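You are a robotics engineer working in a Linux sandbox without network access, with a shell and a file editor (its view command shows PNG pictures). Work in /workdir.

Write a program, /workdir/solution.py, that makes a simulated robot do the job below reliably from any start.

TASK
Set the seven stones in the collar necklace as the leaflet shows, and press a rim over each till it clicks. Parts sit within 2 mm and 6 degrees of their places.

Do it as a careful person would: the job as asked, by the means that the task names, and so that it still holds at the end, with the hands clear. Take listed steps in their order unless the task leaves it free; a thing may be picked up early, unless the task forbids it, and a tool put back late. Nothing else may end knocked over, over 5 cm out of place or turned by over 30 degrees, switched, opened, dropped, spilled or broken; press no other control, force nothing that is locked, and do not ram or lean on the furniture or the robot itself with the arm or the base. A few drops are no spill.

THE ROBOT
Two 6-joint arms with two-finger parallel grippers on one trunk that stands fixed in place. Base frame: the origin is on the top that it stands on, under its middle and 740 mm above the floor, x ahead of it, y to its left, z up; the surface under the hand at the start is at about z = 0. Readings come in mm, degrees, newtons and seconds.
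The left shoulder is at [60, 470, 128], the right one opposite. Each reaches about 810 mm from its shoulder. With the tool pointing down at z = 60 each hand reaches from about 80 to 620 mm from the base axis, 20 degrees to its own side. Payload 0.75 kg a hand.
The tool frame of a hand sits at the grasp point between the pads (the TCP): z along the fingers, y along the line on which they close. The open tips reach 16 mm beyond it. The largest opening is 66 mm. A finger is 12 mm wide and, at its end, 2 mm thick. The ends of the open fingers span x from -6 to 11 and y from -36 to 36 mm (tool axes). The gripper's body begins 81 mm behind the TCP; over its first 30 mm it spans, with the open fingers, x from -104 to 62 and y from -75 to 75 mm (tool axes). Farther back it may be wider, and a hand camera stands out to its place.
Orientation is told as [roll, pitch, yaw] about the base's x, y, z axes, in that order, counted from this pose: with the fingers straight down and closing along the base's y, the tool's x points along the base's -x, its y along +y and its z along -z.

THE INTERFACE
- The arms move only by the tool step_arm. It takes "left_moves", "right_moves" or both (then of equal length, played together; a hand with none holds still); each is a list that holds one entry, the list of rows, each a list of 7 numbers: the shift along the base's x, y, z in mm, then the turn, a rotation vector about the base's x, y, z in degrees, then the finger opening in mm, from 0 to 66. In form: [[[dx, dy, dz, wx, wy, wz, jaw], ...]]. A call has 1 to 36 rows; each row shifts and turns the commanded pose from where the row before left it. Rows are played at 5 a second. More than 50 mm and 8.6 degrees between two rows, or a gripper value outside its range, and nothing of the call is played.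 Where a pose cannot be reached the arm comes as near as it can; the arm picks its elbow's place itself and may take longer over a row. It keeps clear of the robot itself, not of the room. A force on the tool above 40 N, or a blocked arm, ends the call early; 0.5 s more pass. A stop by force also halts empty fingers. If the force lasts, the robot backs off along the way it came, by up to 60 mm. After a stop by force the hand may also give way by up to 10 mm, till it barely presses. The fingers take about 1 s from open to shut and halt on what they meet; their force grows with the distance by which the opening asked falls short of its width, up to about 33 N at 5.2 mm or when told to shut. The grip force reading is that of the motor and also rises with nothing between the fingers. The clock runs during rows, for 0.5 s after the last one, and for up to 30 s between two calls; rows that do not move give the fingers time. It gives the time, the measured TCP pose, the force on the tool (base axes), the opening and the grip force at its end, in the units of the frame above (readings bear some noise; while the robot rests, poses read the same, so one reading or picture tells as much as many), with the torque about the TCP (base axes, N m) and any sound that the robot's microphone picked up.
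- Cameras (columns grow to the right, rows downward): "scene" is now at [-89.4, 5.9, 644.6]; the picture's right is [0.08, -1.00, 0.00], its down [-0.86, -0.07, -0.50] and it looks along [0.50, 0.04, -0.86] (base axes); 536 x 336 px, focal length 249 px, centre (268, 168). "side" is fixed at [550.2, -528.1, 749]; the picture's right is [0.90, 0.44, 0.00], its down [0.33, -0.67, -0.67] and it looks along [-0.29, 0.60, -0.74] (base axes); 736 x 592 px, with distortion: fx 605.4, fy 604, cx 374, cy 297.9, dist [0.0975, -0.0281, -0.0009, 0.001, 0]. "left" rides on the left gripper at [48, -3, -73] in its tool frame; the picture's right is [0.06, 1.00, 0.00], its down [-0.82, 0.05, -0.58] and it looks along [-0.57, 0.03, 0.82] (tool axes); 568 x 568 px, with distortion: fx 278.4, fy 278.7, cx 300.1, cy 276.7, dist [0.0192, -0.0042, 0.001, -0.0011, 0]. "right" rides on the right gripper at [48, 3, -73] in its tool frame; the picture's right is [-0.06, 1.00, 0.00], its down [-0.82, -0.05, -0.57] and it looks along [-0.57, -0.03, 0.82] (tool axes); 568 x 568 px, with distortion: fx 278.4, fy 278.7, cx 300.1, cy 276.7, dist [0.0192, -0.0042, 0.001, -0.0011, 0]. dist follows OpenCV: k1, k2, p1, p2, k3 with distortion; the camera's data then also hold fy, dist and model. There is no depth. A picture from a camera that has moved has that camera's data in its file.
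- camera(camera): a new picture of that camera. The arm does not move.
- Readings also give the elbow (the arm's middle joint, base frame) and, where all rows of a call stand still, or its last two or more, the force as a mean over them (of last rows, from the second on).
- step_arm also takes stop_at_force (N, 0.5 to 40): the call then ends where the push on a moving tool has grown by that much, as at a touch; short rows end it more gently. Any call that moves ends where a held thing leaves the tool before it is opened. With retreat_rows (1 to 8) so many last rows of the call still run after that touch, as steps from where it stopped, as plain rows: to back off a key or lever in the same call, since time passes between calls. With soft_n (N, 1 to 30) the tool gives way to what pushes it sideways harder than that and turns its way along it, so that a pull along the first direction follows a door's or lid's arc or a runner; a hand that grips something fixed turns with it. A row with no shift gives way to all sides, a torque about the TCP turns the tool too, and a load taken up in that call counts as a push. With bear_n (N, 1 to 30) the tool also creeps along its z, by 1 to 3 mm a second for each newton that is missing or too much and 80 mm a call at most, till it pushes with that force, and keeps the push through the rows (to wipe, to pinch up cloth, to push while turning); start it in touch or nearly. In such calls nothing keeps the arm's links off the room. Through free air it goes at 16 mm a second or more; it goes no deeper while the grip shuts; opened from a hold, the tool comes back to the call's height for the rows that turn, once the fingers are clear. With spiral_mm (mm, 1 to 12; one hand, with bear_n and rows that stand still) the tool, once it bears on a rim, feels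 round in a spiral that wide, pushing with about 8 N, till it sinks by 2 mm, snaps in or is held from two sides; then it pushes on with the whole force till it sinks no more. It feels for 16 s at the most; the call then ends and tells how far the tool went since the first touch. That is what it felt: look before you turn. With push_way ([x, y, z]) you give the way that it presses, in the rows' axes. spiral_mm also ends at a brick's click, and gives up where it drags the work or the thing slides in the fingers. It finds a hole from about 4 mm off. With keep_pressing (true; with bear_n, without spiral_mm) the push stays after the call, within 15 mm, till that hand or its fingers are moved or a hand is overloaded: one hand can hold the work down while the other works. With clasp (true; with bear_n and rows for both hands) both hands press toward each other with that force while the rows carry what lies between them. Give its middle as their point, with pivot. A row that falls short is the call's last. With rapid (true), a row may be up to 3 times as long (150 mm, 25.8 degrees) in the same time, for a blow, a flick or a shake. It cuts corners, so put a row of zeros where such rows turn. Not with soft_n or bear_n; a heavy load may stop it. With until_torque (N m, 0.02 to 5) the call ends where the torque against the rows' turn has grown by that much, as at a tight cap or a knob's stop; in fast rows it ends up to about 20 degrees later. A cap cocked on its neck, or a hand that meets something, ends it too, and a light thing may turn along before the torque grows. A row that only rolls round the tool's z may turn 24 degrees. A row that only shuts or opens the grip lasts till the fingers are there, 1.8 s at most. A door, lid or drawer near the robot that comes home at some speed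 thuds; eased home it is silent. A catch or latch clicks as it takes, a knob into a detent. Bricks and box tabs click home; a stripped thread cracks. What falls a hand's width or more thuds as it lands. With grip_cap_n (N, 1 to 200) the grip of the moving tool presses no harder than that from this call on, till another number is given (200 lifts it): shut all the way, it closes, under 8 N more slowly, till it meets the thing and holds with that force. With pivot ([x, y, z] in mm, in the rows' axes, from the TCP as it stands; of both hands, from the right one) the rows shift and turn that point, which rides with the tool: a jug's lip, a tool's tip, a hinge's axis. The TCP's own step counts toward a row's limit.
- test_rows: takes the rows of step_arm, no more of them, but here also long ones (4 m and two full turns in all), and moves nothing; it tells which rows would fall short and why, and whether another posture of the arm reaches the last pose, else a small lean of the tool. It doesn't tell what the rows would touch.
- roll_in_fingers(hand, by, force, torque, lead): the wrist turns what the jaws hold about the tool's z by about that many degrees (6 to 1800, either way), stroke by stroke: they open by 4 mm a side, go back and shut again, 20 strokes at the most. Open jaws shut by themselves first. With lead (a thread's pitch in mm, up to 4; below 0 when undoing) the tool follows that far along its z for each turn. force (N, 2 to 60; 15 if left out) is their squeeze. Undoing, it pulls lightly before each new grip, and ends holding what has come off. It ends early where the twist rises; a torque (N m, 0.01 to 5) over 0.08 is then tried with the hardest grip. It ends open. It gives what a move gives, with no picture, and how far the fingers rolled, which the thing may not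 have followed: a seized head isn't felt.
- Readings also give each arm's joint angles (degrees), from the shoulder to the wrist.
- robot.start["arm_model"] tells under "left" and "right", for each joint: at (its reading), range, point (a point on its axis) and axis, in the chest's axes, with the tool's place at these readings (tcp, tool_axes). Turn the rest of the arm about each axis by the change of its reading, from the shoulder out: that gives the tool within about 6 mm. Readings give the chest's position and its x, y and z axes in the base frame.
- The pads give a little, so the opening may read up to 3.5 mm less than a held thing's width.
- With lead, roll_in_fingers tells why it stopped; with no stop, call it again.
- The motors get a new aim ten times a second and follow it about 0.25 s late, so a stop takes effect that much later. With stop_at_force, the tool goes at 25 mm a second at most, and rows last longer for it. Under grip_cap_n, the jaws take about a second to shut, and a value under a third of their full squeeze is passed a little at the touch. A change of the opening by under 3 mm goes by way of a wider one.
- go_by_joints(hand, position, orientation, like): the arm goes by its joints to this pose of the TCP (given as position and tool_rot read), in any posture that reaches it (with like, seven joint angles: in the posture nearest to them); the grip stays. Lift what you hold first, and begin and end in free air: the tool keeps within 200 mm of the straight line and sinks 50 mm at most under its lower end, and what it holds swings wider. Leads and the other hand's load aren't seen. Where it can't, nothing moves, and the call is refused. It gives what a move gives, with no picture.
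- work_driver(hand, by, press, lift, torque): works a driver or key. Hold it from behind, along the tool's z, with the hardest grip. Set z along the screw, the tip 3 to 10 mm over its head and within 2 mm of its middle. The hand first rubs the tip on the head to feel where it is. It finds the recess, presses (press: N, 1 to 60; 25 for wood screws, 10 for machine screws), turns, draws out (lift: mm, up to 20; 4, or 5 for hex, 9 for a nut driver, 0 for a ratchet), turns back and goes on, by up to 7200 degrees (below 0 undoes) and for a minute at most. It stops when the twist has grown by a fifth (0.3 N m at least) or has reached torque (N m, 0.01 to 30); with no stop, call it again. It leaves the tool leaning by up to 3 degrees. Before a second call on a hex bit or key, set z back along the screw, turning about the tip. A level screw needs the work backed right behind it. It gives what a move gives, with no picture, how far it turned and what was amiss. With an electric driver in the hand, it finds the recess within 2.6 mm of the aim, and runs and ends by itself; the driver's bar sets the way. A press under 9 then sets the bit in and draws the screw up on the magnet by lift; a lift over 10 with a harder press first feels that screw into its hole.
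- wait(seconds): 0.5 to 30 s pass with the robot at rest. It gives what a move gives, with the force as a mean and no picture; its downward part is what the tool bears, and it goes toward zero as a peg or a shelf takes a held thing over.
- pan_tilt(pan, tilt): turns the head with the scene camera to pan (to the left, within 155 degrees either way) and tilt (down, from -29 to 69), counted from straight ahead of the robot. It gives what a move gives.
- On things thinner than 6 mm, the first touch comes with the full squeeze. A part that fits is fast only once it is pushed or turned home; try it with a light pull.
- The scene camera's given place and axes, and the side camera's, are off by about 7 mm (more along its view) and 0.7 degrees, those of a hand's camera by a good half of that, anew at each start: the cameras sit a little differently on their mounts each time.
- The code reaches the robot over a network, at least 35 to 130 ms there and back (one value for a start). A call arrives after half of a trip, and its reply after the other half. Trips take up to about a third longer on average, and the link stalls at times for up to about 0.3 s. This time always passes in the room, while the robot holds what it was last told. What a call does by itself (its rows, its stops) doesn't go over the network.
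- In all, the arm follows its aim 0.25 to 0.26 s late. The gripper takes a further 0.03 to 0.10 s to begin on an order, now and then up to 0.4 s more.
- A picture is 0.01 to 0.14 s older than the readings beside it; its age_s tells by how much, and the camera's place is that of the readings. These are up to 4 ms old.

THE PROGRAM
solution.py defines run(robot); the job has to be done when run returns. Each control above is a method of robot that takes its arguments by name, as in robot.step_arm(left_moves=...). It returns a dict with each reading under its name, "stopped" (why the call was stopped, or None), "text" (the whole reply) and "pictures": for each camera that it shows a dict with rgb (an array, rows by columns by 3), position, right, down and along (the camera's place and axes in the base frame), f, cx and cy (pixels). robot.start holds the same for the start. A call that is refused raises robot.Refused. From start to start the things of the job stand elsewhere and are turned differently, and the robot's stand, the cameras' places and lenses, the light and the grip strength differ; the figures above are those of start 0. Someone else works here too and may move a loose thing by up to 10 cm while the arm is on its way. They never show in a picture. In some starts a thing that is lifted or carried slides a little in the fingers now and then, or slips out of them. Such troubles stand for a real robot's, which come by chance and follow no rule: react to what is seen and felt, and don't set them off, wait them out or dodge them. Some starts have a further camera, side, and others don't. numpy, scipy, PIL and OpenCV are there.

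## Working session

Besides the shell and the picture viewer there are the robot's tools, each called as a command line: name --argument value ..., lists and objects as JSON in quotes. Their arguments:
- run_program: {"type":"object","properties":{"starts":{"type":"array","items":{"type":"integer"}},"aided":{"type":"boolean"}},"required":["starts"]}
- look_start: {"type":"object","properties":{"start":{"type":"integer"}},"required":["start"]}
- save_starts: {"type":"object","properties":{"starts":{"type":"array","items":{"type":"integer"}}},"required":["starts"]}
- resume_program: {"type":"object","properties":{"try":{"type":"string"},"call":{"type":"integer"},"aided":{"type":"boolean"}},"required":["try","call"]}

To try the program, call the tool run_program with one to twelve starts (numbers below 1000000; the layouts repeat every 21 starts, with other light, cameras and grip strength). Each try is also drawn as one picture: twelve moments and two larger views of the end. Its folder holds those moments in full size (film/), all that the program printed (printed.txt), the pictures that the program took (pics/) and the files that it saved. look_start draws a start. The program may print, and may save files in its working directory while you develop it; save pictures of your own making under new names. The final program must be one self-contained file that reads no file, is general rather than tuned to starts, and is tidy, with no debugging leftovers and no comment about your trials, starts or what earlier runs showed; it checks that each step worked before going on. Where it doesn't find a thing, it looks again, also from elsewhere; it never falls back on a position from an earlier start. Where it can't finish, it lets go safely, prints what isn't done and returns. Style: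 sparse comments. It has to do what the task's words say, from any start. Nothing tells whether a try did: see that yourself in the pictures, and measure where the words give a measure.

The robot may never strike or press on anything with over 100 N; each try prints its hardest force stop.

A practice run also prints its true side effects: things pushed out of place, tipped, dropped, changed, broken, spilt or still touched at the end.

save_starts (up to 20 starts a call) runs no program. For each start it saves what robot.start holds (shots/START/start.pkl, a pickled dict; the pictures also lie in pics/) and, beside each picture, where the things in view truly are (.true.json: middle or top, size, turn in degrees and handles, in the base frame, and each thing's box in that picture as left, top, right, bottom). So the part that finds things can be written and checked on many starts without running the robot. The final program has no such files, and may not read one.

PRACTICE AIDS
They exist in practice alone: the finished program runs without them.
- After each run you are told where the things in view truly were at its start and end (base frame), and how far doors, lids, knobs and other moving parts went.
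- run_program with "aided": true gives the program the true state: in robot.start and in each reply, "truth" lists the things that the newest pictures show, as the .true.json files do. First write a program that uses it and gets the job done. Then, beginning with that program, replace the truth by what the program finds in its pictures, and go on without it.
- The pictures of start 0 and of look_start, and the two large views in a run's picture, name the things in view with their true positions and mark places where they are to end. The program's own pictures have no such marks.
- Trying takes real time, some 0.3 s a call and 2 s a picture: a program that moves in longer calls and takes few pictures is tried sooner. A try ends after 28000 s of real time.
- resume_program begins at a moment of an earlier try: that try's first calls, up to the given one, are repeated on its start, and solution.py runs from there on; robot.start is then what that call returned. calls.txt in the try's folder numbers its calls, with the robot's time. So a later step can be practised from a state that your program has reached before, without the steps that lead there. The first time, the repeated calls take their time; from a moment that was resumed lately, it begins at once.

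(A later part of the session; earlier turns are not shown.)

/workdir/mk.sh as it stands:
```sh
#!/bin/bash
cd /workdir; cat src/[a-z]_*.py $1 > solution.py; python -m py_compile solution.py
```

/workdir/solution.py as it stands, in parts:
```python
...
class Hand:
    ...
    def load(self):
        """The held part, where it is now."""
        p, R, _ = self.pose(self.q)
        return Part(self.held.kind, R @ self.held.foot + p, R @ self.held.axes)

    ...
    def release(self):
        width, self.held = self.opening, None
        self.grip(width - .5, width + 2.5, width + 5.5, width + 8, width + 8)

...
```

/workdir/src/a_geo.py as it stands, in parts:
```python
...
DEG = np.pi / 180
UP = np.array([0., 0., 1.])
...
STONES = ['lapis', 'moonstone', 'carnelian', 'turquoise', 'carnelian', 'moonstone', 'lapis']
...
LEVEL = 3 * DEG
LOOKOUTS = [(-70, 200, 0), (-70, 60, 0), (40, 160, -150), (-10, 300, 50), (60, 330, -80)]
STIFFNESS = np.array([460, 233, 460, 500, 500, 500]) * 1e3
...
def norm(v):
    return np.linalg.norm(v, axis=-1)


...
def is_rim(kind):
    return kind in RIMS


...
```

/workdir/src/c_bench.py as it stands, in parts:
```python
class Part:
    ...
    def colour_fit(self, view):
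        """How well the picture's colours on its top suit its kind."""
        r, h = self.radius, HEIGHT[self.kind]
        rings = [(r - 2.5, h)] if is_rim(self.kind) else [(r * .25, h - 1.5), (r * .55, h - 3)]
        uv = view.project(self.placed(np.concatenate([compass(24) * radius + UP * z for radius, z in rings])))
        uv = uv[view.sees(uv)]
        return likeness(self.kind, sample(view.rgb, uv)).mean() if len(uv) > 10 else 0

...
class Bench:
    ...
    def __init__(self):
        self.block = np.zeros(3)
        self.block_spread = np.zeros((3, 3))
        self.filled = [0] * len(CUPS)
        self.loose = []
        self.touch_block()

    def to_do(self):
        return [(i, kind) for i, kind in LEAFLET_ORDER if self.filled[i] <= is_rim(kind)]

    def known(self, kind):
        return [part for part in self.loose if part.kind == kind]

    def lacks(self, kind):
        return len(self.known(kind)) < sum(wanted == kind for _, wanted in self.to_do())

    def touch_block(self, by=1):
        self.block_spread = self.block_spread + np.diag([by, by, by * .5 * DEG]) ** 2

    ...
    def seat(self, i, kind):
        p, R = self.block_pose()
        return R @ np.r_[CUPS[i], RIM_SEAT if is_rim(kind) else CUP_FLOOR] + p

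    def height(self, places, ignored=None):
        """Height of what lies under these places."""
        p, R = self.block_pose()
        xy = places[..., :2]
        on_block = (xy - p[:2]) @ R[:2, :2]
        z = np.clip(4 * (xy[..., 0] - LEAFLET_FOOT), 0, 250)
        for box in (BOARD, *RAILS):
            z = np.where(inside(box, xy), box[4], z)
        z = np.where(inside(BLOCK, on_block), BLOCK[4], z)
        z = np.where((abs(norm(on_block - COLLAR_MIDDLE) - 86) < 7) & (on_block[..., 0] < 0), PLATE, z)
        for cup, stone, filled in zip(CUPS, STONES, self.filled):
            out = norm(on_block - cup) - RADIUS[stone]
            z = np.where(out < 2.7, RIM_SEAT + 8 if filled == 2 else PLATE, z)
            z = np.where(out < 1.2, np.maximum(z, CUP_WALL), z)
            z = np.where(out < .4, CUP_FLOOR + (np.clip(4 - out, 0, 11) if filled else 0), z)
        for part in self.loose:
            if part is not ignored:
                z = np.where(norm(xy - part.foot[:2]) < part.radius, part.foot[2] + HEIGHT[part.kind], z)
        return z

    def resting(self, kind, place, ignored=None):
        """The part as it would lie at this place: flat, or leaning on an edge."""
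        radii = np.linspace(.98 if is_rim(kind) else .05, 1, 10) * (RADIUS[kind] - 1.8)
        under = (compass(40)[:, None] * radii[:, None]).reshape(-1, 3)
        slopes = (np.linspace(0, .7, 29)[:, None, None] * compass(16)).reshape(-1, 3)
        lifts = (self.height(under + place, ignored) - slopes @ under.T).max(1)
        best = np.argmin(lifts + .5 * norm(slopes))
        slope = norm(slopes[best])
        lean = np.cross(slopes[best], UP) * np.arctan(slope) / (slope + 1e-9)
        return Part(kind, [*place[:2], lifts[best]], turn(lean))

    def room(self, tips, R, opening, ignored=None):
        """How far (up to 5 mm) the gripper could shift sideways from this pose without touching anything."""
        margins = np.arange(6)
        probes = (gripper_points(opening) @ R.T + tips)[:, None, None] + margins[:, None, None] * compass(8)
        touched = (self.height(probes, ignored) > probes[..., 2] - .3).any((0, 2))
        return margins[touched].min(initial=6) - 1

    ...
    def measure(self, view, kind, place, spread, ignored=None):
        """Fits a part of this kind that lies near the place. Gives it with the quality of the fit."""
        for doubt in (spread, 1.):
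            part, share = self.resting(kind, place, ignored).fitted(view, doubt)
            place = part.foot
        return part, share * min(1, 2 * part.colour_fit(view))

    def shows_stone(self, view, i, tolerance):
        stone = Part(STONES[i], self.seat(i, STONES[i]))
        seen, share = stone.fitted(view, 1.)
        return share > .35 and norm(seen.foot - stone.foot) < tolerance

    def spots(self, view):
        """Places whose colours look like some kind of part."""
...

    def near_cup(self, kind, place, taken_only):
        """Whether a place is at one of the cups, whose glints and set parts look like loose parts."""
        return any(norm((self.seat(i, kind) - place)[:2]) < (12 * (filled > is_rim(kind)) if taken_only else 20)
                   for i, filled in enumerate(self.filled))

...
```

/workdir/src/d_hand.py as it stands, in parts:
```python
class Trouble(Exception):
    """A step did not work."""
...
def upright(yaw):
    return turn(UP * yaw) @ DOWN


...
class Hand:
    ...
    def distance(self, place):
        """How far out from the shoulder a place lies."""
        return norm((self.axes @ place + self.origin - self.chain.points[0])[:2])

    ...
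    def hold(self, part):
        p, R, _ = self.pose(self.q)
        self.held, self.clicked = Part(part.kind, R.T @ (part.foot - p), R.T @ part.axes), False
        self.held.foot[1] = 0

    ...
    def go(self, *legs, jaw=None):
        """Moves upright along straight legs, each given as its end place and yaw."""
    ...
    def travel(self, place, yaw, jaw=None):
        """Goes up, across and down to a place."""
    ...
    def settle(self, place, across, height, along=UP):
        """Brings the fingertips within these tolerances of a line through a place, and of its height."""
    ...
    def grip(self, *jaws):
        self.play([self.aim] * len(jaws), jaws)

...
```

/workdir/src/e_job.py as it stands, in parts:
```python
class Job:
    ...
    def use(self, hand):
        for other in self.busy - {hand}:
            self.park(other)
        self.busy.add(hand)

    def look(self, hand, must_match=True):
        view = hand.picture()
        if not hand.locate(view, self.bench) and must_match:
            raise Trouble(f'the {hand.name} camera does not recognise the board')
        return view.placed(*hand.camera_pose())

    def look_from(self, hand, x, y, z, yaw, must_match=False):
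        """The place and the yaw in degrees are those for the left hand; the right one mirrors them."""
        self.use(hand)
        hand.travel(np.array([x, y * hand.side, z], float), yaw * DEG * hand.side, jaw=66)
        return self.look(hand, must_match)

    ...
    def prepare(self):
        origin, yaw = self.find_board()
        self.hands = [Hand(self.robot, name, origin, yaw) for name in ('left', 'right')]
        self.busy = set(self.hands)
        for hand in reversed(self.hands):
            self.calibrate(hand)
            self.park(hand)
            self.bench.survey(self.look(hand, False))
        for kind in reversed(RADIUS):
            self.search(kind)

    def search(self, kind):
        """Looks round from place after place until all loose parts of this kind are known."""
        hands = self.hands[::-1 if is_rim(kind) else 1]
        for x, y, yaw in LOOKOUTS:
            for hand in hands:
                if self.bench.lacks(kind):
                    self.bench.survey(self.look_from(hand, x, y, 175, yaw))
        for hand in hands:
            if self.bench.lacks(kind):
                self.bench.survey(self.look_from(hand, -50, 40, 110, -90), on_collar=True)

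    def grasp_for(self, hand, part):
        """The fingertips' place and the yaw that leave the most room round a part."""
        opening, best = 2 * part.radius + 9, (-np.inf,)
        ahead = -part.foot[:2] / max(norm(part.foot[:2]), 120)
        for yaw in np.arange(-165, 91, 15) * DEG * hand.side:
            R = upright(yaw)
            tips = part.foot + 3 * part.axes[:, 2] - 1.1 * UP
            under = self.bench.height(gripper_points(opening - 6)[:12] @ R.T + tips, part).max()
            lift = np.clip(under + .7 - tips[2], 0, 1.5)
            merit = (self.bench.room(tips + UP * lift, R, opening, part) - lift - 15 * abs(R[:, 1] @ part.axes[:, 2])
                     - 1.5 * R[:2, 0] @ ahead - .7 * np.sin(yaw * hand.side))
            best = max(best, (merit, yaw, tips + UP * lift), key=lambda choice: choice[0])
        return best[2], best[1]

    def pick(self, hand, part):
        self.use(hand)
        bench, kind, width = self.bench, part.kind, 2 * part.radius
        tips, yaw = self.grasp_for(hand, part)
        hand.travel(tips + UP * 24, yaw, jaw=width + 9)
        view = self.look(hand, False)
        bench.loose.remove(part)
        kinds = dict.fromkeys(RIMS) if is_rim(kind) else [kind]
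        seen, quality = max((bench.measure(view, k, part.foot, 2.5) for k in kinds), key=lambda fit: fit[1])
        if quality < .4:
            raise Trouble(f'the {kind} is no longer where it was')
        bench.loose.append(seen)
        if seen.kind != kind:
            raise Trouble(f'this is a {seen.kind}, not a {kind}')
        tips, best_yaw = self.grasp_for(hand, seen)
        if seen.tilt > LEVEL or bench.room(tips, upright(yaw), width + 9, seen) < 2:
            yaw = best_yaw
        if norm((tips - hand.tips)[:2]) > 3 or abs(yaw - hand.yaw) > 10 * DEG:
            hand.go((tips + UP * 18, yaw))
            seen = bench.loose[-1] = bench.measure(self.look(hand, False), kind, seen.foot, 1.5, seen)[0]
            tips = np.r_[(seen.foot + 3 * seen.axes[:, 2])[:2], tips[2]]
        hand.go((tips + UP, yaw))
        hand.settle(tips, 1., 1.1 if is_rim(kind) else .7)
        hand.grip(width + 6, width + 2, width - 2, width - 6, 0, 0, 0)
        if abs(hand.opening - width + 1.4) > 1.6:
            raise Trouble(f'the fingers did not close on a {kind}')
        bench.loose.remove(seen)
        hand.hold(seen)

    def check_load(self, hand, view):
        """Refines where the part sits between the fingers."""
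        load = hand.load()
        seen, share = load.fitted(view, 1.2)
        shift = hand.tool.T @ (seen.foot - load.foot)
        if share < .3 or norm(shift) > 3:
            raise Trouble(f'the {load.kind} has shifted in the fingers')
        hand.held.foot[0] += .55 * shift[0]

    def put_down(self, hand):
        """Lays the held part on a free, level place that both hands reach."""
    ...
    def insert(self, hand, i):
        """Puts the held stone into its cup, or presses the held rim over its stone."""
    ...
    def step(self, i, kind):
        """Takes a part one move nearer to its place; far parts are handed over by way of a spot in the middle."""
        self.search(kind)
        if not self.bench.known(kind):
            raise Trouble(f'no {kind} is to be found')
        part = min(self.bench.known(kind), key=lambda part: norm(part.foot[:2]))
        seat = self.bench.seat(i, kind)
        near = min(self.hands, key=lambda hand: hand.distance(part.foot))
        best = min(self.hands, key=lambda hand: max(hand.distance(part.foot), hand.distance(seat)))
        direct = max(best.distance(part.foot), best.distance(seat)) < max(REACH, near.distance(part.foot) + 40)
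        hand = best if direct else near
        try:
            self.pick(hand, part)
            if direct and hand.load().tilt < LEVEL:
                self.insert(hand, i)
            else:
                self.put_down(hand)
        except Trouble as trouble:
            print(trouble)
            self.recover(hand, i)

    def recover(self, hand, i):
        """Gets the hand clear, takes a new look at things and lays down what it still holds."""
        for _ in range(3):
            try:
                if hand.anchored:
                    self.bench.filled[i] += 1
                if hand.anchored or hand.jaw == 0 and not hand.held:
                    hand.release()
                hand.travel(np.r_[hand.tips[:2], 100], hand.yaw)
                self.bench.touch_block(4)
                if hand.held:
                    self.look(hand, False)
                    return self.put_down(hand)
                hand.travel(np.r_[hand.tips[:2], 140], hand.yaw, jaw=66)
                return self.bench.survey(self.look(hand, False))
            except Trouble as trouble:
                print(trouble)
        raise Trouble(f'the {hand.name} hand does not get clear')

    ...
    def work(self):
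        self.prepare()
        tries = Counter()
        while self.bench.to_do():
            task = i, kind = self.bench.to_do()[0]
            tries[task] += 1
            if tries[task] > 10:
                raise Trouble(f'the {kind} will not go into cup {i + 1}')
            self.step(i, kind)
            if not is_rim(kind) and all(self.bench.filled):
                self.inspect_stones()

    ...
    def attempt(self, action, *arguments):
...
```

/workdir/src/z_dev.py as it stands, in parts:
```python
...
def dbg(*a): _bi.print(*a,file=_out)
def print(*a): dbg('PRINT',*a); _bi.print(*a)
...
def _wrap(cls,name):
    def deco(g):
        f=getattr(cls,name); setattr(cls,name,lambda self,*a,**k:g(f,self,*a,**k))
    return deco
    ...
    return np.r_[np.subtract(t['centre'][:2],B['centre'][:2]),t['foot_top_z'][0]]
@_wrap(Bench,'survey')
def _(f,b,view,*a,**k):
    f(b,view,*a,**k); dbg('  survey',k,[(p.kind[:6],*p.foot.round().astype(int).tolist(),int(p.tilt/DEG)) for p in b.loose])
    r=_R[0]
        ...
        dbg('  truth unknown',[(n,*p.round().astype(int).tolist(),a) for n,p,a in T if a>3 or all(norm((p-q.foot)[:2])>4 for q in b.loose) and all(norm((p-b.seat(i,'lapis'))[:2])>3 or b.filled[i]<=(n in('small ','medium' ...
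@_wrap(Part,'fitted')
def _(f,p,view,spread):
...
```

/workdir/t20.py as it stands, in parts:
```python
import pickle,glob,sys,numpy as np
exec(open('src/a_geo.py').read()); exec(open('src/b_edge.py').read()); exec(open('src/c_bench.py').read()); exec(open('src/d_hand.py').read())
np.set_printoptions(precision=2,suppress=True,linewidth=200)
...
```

```bash
cd /workdir; cp -r src src_v2; python3 - <<'E'
import re
def sub(f,a,b):
    s=open(f).read(); assert s.count(a)==1,(f,a,s.count(a)); open(f,'w').write(s.replace(a,b))
sub('src/a_geo.py',"LOOKOUTS = [(-70, 200, 0), (-70, 60, 0), (40, 160, -150), (-10, 300, 50), (60, 330, -80)]",
 "LOOKOUTS = [(-70, 200, 0), (-70, 60, 0), (40, 160, -150), (-70, 270, -160), (60, 330, -80), (-10, 300, 50)]")
f='src/c_bench.py'
sub(f,"""        self.loose = []
        self.touch_block()
""","""        self.loose, self.misses = [], []
        self.let_go_at = np.zeros(3)
        self.touch_block()
""")
sub(f,"""        return share > .35 and norm(seen.foot - stone.foot) < tolerance
""","""        return share > .35 and seen.colour_fit(view) > .4 and norm(seen.foot - stone.foot) < tolerance
""")
s=open(f).read(); i=s.index("    def near_cup")
s=s[:i]+'''    def near_cup(self, place):
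        return any(norm((self.seat(i, kind) - place)[:2]) < 20 for i, kind in enumerate(STONES))

    def survey(self, view):
        """Notes the loose parts that the picture shows, away from the cups, whose glints pass for parts."""
        known, self.loose = self.loose, []
        fits = [self.measure(view, kind, place, 3.) for kind, place in self.spots(view) if not self.near_cup(place)]
        found = [part for part, quality in sorted(fits, key=lambda fit: -fit[1])
                 if quality > .45 and not self.near_cup(part.foot)]
        for part in found + known:
            if all(norm(part.foot[:2] - other.foot[:2]) > 14 for other in self.loose):
                self.loose.append(part)

    def survey_collar(self, view, kind):
        """Notes the likeliest place of a part that has fallen on the collar."""
        def merit(part, quality):
            missed = sum(norm((part.foot - place)[:2]) < 8 for place in self.misses)
            return quality - norm((part.foot - self.let_go_at)[:2]) / 40 - missed / 2

        cups = [i for i, wanted in self.to_do() if wanted == kind]
        for i in sorted(cups, key=lambda i: norm(self.seat(i, kind) - self.let_go_at)):
            if not is_rim(kind) and self.shows_stone(view, i, 2):
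                self.filled[i] = 1
                return
        taken = [self.seat(i, kind) for i, filled in enumerate(self.filled) if filled > is_rim(kind)]
        places = [self.seat(i, kind) for i in cups] + [place for like, place in self.spots(view) if like == kind]
        fits = [self.measure(view, kind, place, 3.) for place in places]
        fits = [(part, quality) for part, quality in fits if quality > .35 and self.near_cup(part.foot)
                and all(norm((part.foot - seat)[:2]) > 8 for seat in taken)]
        if fits:
            self.loose.append(max(fits, key=lambda fit: merit(*fit))[0])
'''
open(f,'w').write(s)
f='src/e_job.py'
sub(f,"""        for hand in hands:
            if self.bench.lacks(kind):
                self.bench.survey(self.look_from(hand, -50, 40, 110, -90), on_collar=True)
""","""        if self.bench.lacks(kind):
            x, y = np.clip(self.bench.let_go_at[:2], (-70, -70), (-30, 70))
            hand = min(hands, key=lambda hand: hand.distance(np.array([x, y, 0])))
            self.bench.survey_collar(self.look_from(hand, x, y * hand.side, 90, -90), kind)
""")
sub(f,"tips = part.foot + 3 * part.axes[:, 2] - 1.1 * UP","tips = part.foot + 3 * part.axes[:, 2] - 1.3 * UP")
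s=open(f).read(); i=s.index("    def pick("); j=s.index("    def check_load")
s=s[:i]+'''    def sight(self, hand, part, spread):
        seen, quality = self.bench.measure(self.look(hand, False), part.kind, part.foot, spread)
        if quality < .4:
            raise Trouble(f'the {part.kind} is no longer where it was')
        return seen

    def pick(self, hand, part):
        self.use(hand)
        bench, kind, width = self.bench, part.kind, 2 * part.radius
        bench.loose.remove(part)
        bench.misses.append(part.foot)
        tips, yaw = self.grasp_for(hand, part)
        hand.travel(tips + UP * 24, yaw, jaw=width + 9)
        part = self.sight(hand, part, 2.5)
        tips, best_yaw = self.grasp_for(hand, part)
        if part.tilt > LEVEL or bench.room(tips, upright(yaw), width + 9) < 2:
            yaw = best_yaw
        if norm((tips - hand.tips)[:2]) > 3 or abs(yaw - hand.yaw) > 10 * DEG:
            hand.go((tips + UP * 18, yaw))
            part = self.sight(hand, part, 1.5)
        tips = self.grasp_for(hand, part, [yaw])[0]
        hand.go((tips + UP * .5, yaw))
        hand.settle(tips, 1., 1.1 if is_rim(kind) else .7)
        hand.grip(width + 6, width + 2, width - 2, width - 6, 0, 0, 0)
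        if abs(hand.opening - width + 1.4) > 1.6:
            raise Trouble(f'the fingers did not close on a {kind}')
        bench.misses.pop()
        hand.hold(part)

'''+s[j:]
open(f,'w').write(s)
sub(f,'''    def grasp_for(self, hand, part):''','''    def grasp_for(self, hand, part, yaws=None):''')
sub(f,"for yaw in np.arange(-165, 91, 15) * DEG * hand.side:","for yaw in yaws or np.arange(-165, 91, 15) * DEG * hand.side:")
sub(f,"@ R.T + tips, part).max()","@ R.T + tips).max()")
sub(f,"R, opening, part) - lift","R, opening) - lift")
sub(f,"""        self.search(kind)
        if not self.bench.known(kind):
            raise Trouble(f'no {kind} is to be found')
""","""        self.search(kind)
        if (i, kind) not in self.bench.to_do() or not self.bench.known(kind):
            return
""")
sub(f,"""        for _ in range(3):
            try:
                if hand.anchored:""","""        if hand.had_load:
            self.bench.let_go_at = hand.tips
        for _ in range(3):
            try:
                if hand.anchored:""")
f='src/c_bench.py'
s=open(f).read()
s=s.replace(", ignored=None","").replace(", ignored)",")").replace("""            if part is not ignored:
                z = np.where(norm(xy""","""            z = np.where(norm(xy""")
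open(f,'w').write(s)
E
grep -n ignored src/*.py
```

```text
(no output)
```

```bash
cd /workdir; python3 - <<'E'
def sub(f,a,b):
    s=open(f).read(); assert s.count(a)==1,(f,a,s.count(a)); open(f,'w').write(s.replace(a,b))
f='src/e_job.py'
sub(f,"        bench.misses.append(part.foot)\n        tips, yaw","        tips, yaw")
sub(f,"        bench.misses.pop()\n","")
sub(f,"""        if hand.had_load:
            self.bench.let_go_at = hand.tips
""","")
sub(f,"""        try:
            self.pick(hand, part)
            if direct and hand.load().tilt < LEVEL:
                self.insert(hand, i)
            else:
                self.put_down(hand)
        except Trouble as trouble:
            print(trouble)
            self.recover(hand, i)
""","""        if self.attempt(self.pick, hand, part):
            action = (self.insert, hand, i) if direct and hand.load().tilt < LEVEL else (self.put_down, hand)
            if self.attempt(*action):
                return
            self.bench.let_go_at = hand.tips
        else:
            self.bench.misses.append(part.foot)
        self.recover(hand, i)
""")
sub(f,"""        for _ in range(3):
            try:
                if hand.anchored:
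                    self.bench.filled[i] += 1
                if hand.anchored or hand.jaw == 0 and not hand.held:
                    hand.release()
                hand.travel(np.r_[hand.tips[:2], 100], hand.yaw)
                self.bench.touch_block(4)
                if hand.held:
                    self.look(hand, False)
                    return self.put_down(hand)
                hand.travel(np.r_[hand.tips[:2], 140], hand.yaw, jaw=66)
                return self.bench.survey(self.look(hand, False))
            except Trouble as trouble:
                print(trouble)
        raise Trouble(f'the {hand.name} hand does not get clear')
""","""        if hand.anchored:
            self.bench.filled[i] += 1
        if hand.anchored or hand.jaw == 0 and not hand.held:
            hand.release()
        self.bench.touch_block(4)
        if hand.held:
            hand.travel(np.r_[hand.tips[:2], 100], hand.yaw)
            self.look(hand, False)
            self.put_down(hand)
        else:
            hand.travel(np.r_[hand.tips[:2], 100], hand.yaw)
            hand.travel(np.r_[hand.tips[:2], 140], hand.yaw, jaw=66)
            self.bench.survey(self.look(hand, False))
""")
sub(f,"""        self.recover(hand, i)

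""","""        if not any(self.attempt(self.recover, hand, i) for _ in range(3)):
            raise Trouble(f'the {hand.name} hand does not get clear')

""")
sub(f,"""        if hand.held:
            hand.travel(np.r_[hand.tips[:2], 100], hand.yaw)
            self.look(hand, False)
            self.put_down(hand)
        else:
            hand.travel(np.r_[hand.tips[:2], 100], hand.yaw)
""","""        hand.travel(np.r_[hand.tips[:2], 100], hand.yaw)
        if hand.held:
            self.look(hand, False)
            self.put_down(hand)
        else:
""")
sub(f,'''    def search(self, kind):''','''    def search(self, kind, height=175):''')
sub(f,"self.look_from(hand, x, y, 175, yaw)","self.look_from(hand, x, y, height, yaw)")
sub(f,"""        self.search(kind)
        if (i, kind) not in self.bench.to_do() or not self.bench.known(kind):
            return
""","")
sub(f,"""            self.step(i, kind)
""","""            self.search(kind, 175 if tries[task] % 2 else 135)
            if task in self.bench.to_do() and self.bench.known(kind):
                self.step(i, kind)
""")
sub(f,"raise Trouble(f'the {kind} will not go into cup {i + 1}')","raise Trouble(f'the {kind} for cup {i + 1} cannot be found or set')")
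f='src/z_dev.py'
sub(f,"@_wrap(Bench,'survey')\ndef _(f,b,view,*a,**k):\n    f(b,view,*a,**k); dbg('  survey',k,","def _sv(f,b,view,*a,**k):\n    f(b,view,*a,**k); dbg('  survey',a,b.filled,")
sub(f,"@_wrap(Part,'fitted')","_wrap(Bench,'survey')(_sv); _wrap(Bench,'survey_collar')(_sv)\n@_wrap(Part,'fitted')")
E
sed -n 45,125p src/e_job.py; ./mk.sh; python3 -c "import solution"; python3 -m pyflakes solution.py 2>&1 | head; rm -f dev.txt
```

```text
                if hand.find_fingers():
                    return
            except Trouble as trouble:
                print(trouble)
        raise Trouble(f'the {hand.name} hand cannot be calibrated')

    def prepare(self):
        origin, yaw = self.find_board()
        self.hands = [Hand(self.robot, name, origin, yaw) for name in ('left', 'right')]
        self.busy = set(self.hands)
        for hand in reversed(self.hands):
            self.calibrate(hand)
            self.park(hand)
            self.bench.survey(self.look(hand, False))
        for kind in reversed(RADIUS):
            self.search(kind)

    def search(self, kind, height=175):
        """Looks round from place after place until all loose parts of this kind are known."""
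        hands = self.hands[::-1 if is_rim(kind) else 1]
        for x, y, yaw in LOOKOUTS:
            for hand in hands:
                if self.bench.lacks(kind):
                    self.bench.survey(self.look_from(hand, x, y, height, yaw))
        if self.bench.lacks(kind):
            x, y = np.clip(self.bench.let_go_at[:2], (-70, -70), (-30, 70))
            hand = min(hands, key=lambda hand: hand.distance(np.array([x, y, 0])))
            self.bench.survey_collar(self.look_from(hand, x, y * hand.side, 90, -90), kind)

    def grasp_for(self, hand, part, yaws=None):
        """The fingertips' place and the yaw that leave the most room round a part."""
        opening, best = 2 * part.radius + 9, (-np.inf,)
        ahead = -part.foot[:2] / max(norm(part.foot[:2]), 120)
        for yaw in yaws or np.arange(-165, 91, 15) * DEG * hand.side:
            R = upright(yaw)
            tips = part.foot + 3 * part.axes[:, 2] - 1.3 * UP
            under = self.bench.height(gripper_points(opening - 6)[:12] @ R.T + tips).max()
            lift = np.clip(under + .7 - tips[2], 0, 1.5)
            merit = (self.bench.room(tips + UP * lift, R, opening) - lift - 15 * abs(R[:, 1] @ part.axes[:, 2])
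                     - 1.5 * R[:2, 0] @ ahead - .7 * np.sin(yaw * hand.side))
            best = max(best, (merit, yaw, tips + UP * lift), key=lambda choice: choice[0])
        return best[2], best[1]

    def sight(self, hand, part, spread):
        seen, quality = self.bench.measure(self.look(hand, False), part.kind, part.foot, spread)
        if quality < .4:
            raise Trouble(f'the {part.kind} is no longer where it was')
        return seen

    def pick(self, hand, part):
        self.use(hand)
        bench, kind, width = self.bench, part.kind, 2 * part.radius
        bench.loose.remove(part)
        tips, yaw = self.grasp_for(hand, part)
        hand.travel(tips + UP * 24, yaw, jaw=width + 9)
        part = self.sight(hand, part, 2.5)
        tips, best_yaw = self.grasp_for(hand, part)
        if part.tilt > LEVEL or bench.room(tips, upright(yaw), width + 9) < 2:
            yaw = best_yaw
        if norm((tips - hand.tips)[:2]) > 3 or abs(yaw - hand.yaw) > 10 * DEG:
            hand.go((tips + UP * 18, yaw))
            part = self.sight(hand, part, 1.5)
        tips = self.grasp_for(hand, part, [yaw])[0]
        hand.go((tips + UP * .5, yaw))
        hand.settle(tips, 1., 1.1 if is_rim(kind) else .7)
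        hand.grip(width + 6, width + 2, width - 2, width - 6, 0, 0, 0)
        if abs(hand.opening - width + 1.4) > 1.6:
            raise Trouble(f'the fingers did not close on a {kind}')
        hand.hold(part)

    def check_load(self, hand, view):
        """Refines where the part sits between the fingers."""
        load = hand.load()
        seen, share = load.fitted(view, 1.2)
        shift = hand.tool.T @ (seen.foot - load.foot)
        if share < .3 or norm(shift) > 3:
            raise Trouble(f'the {load.kind} has shifted in the fingers')
        hand.held.foot[0] += .55 * shift[0]

    def put_down(self, hand):
        """Lays the held part on a free, level place that both hands reach."""
python3.13: No module named pyflakes
```

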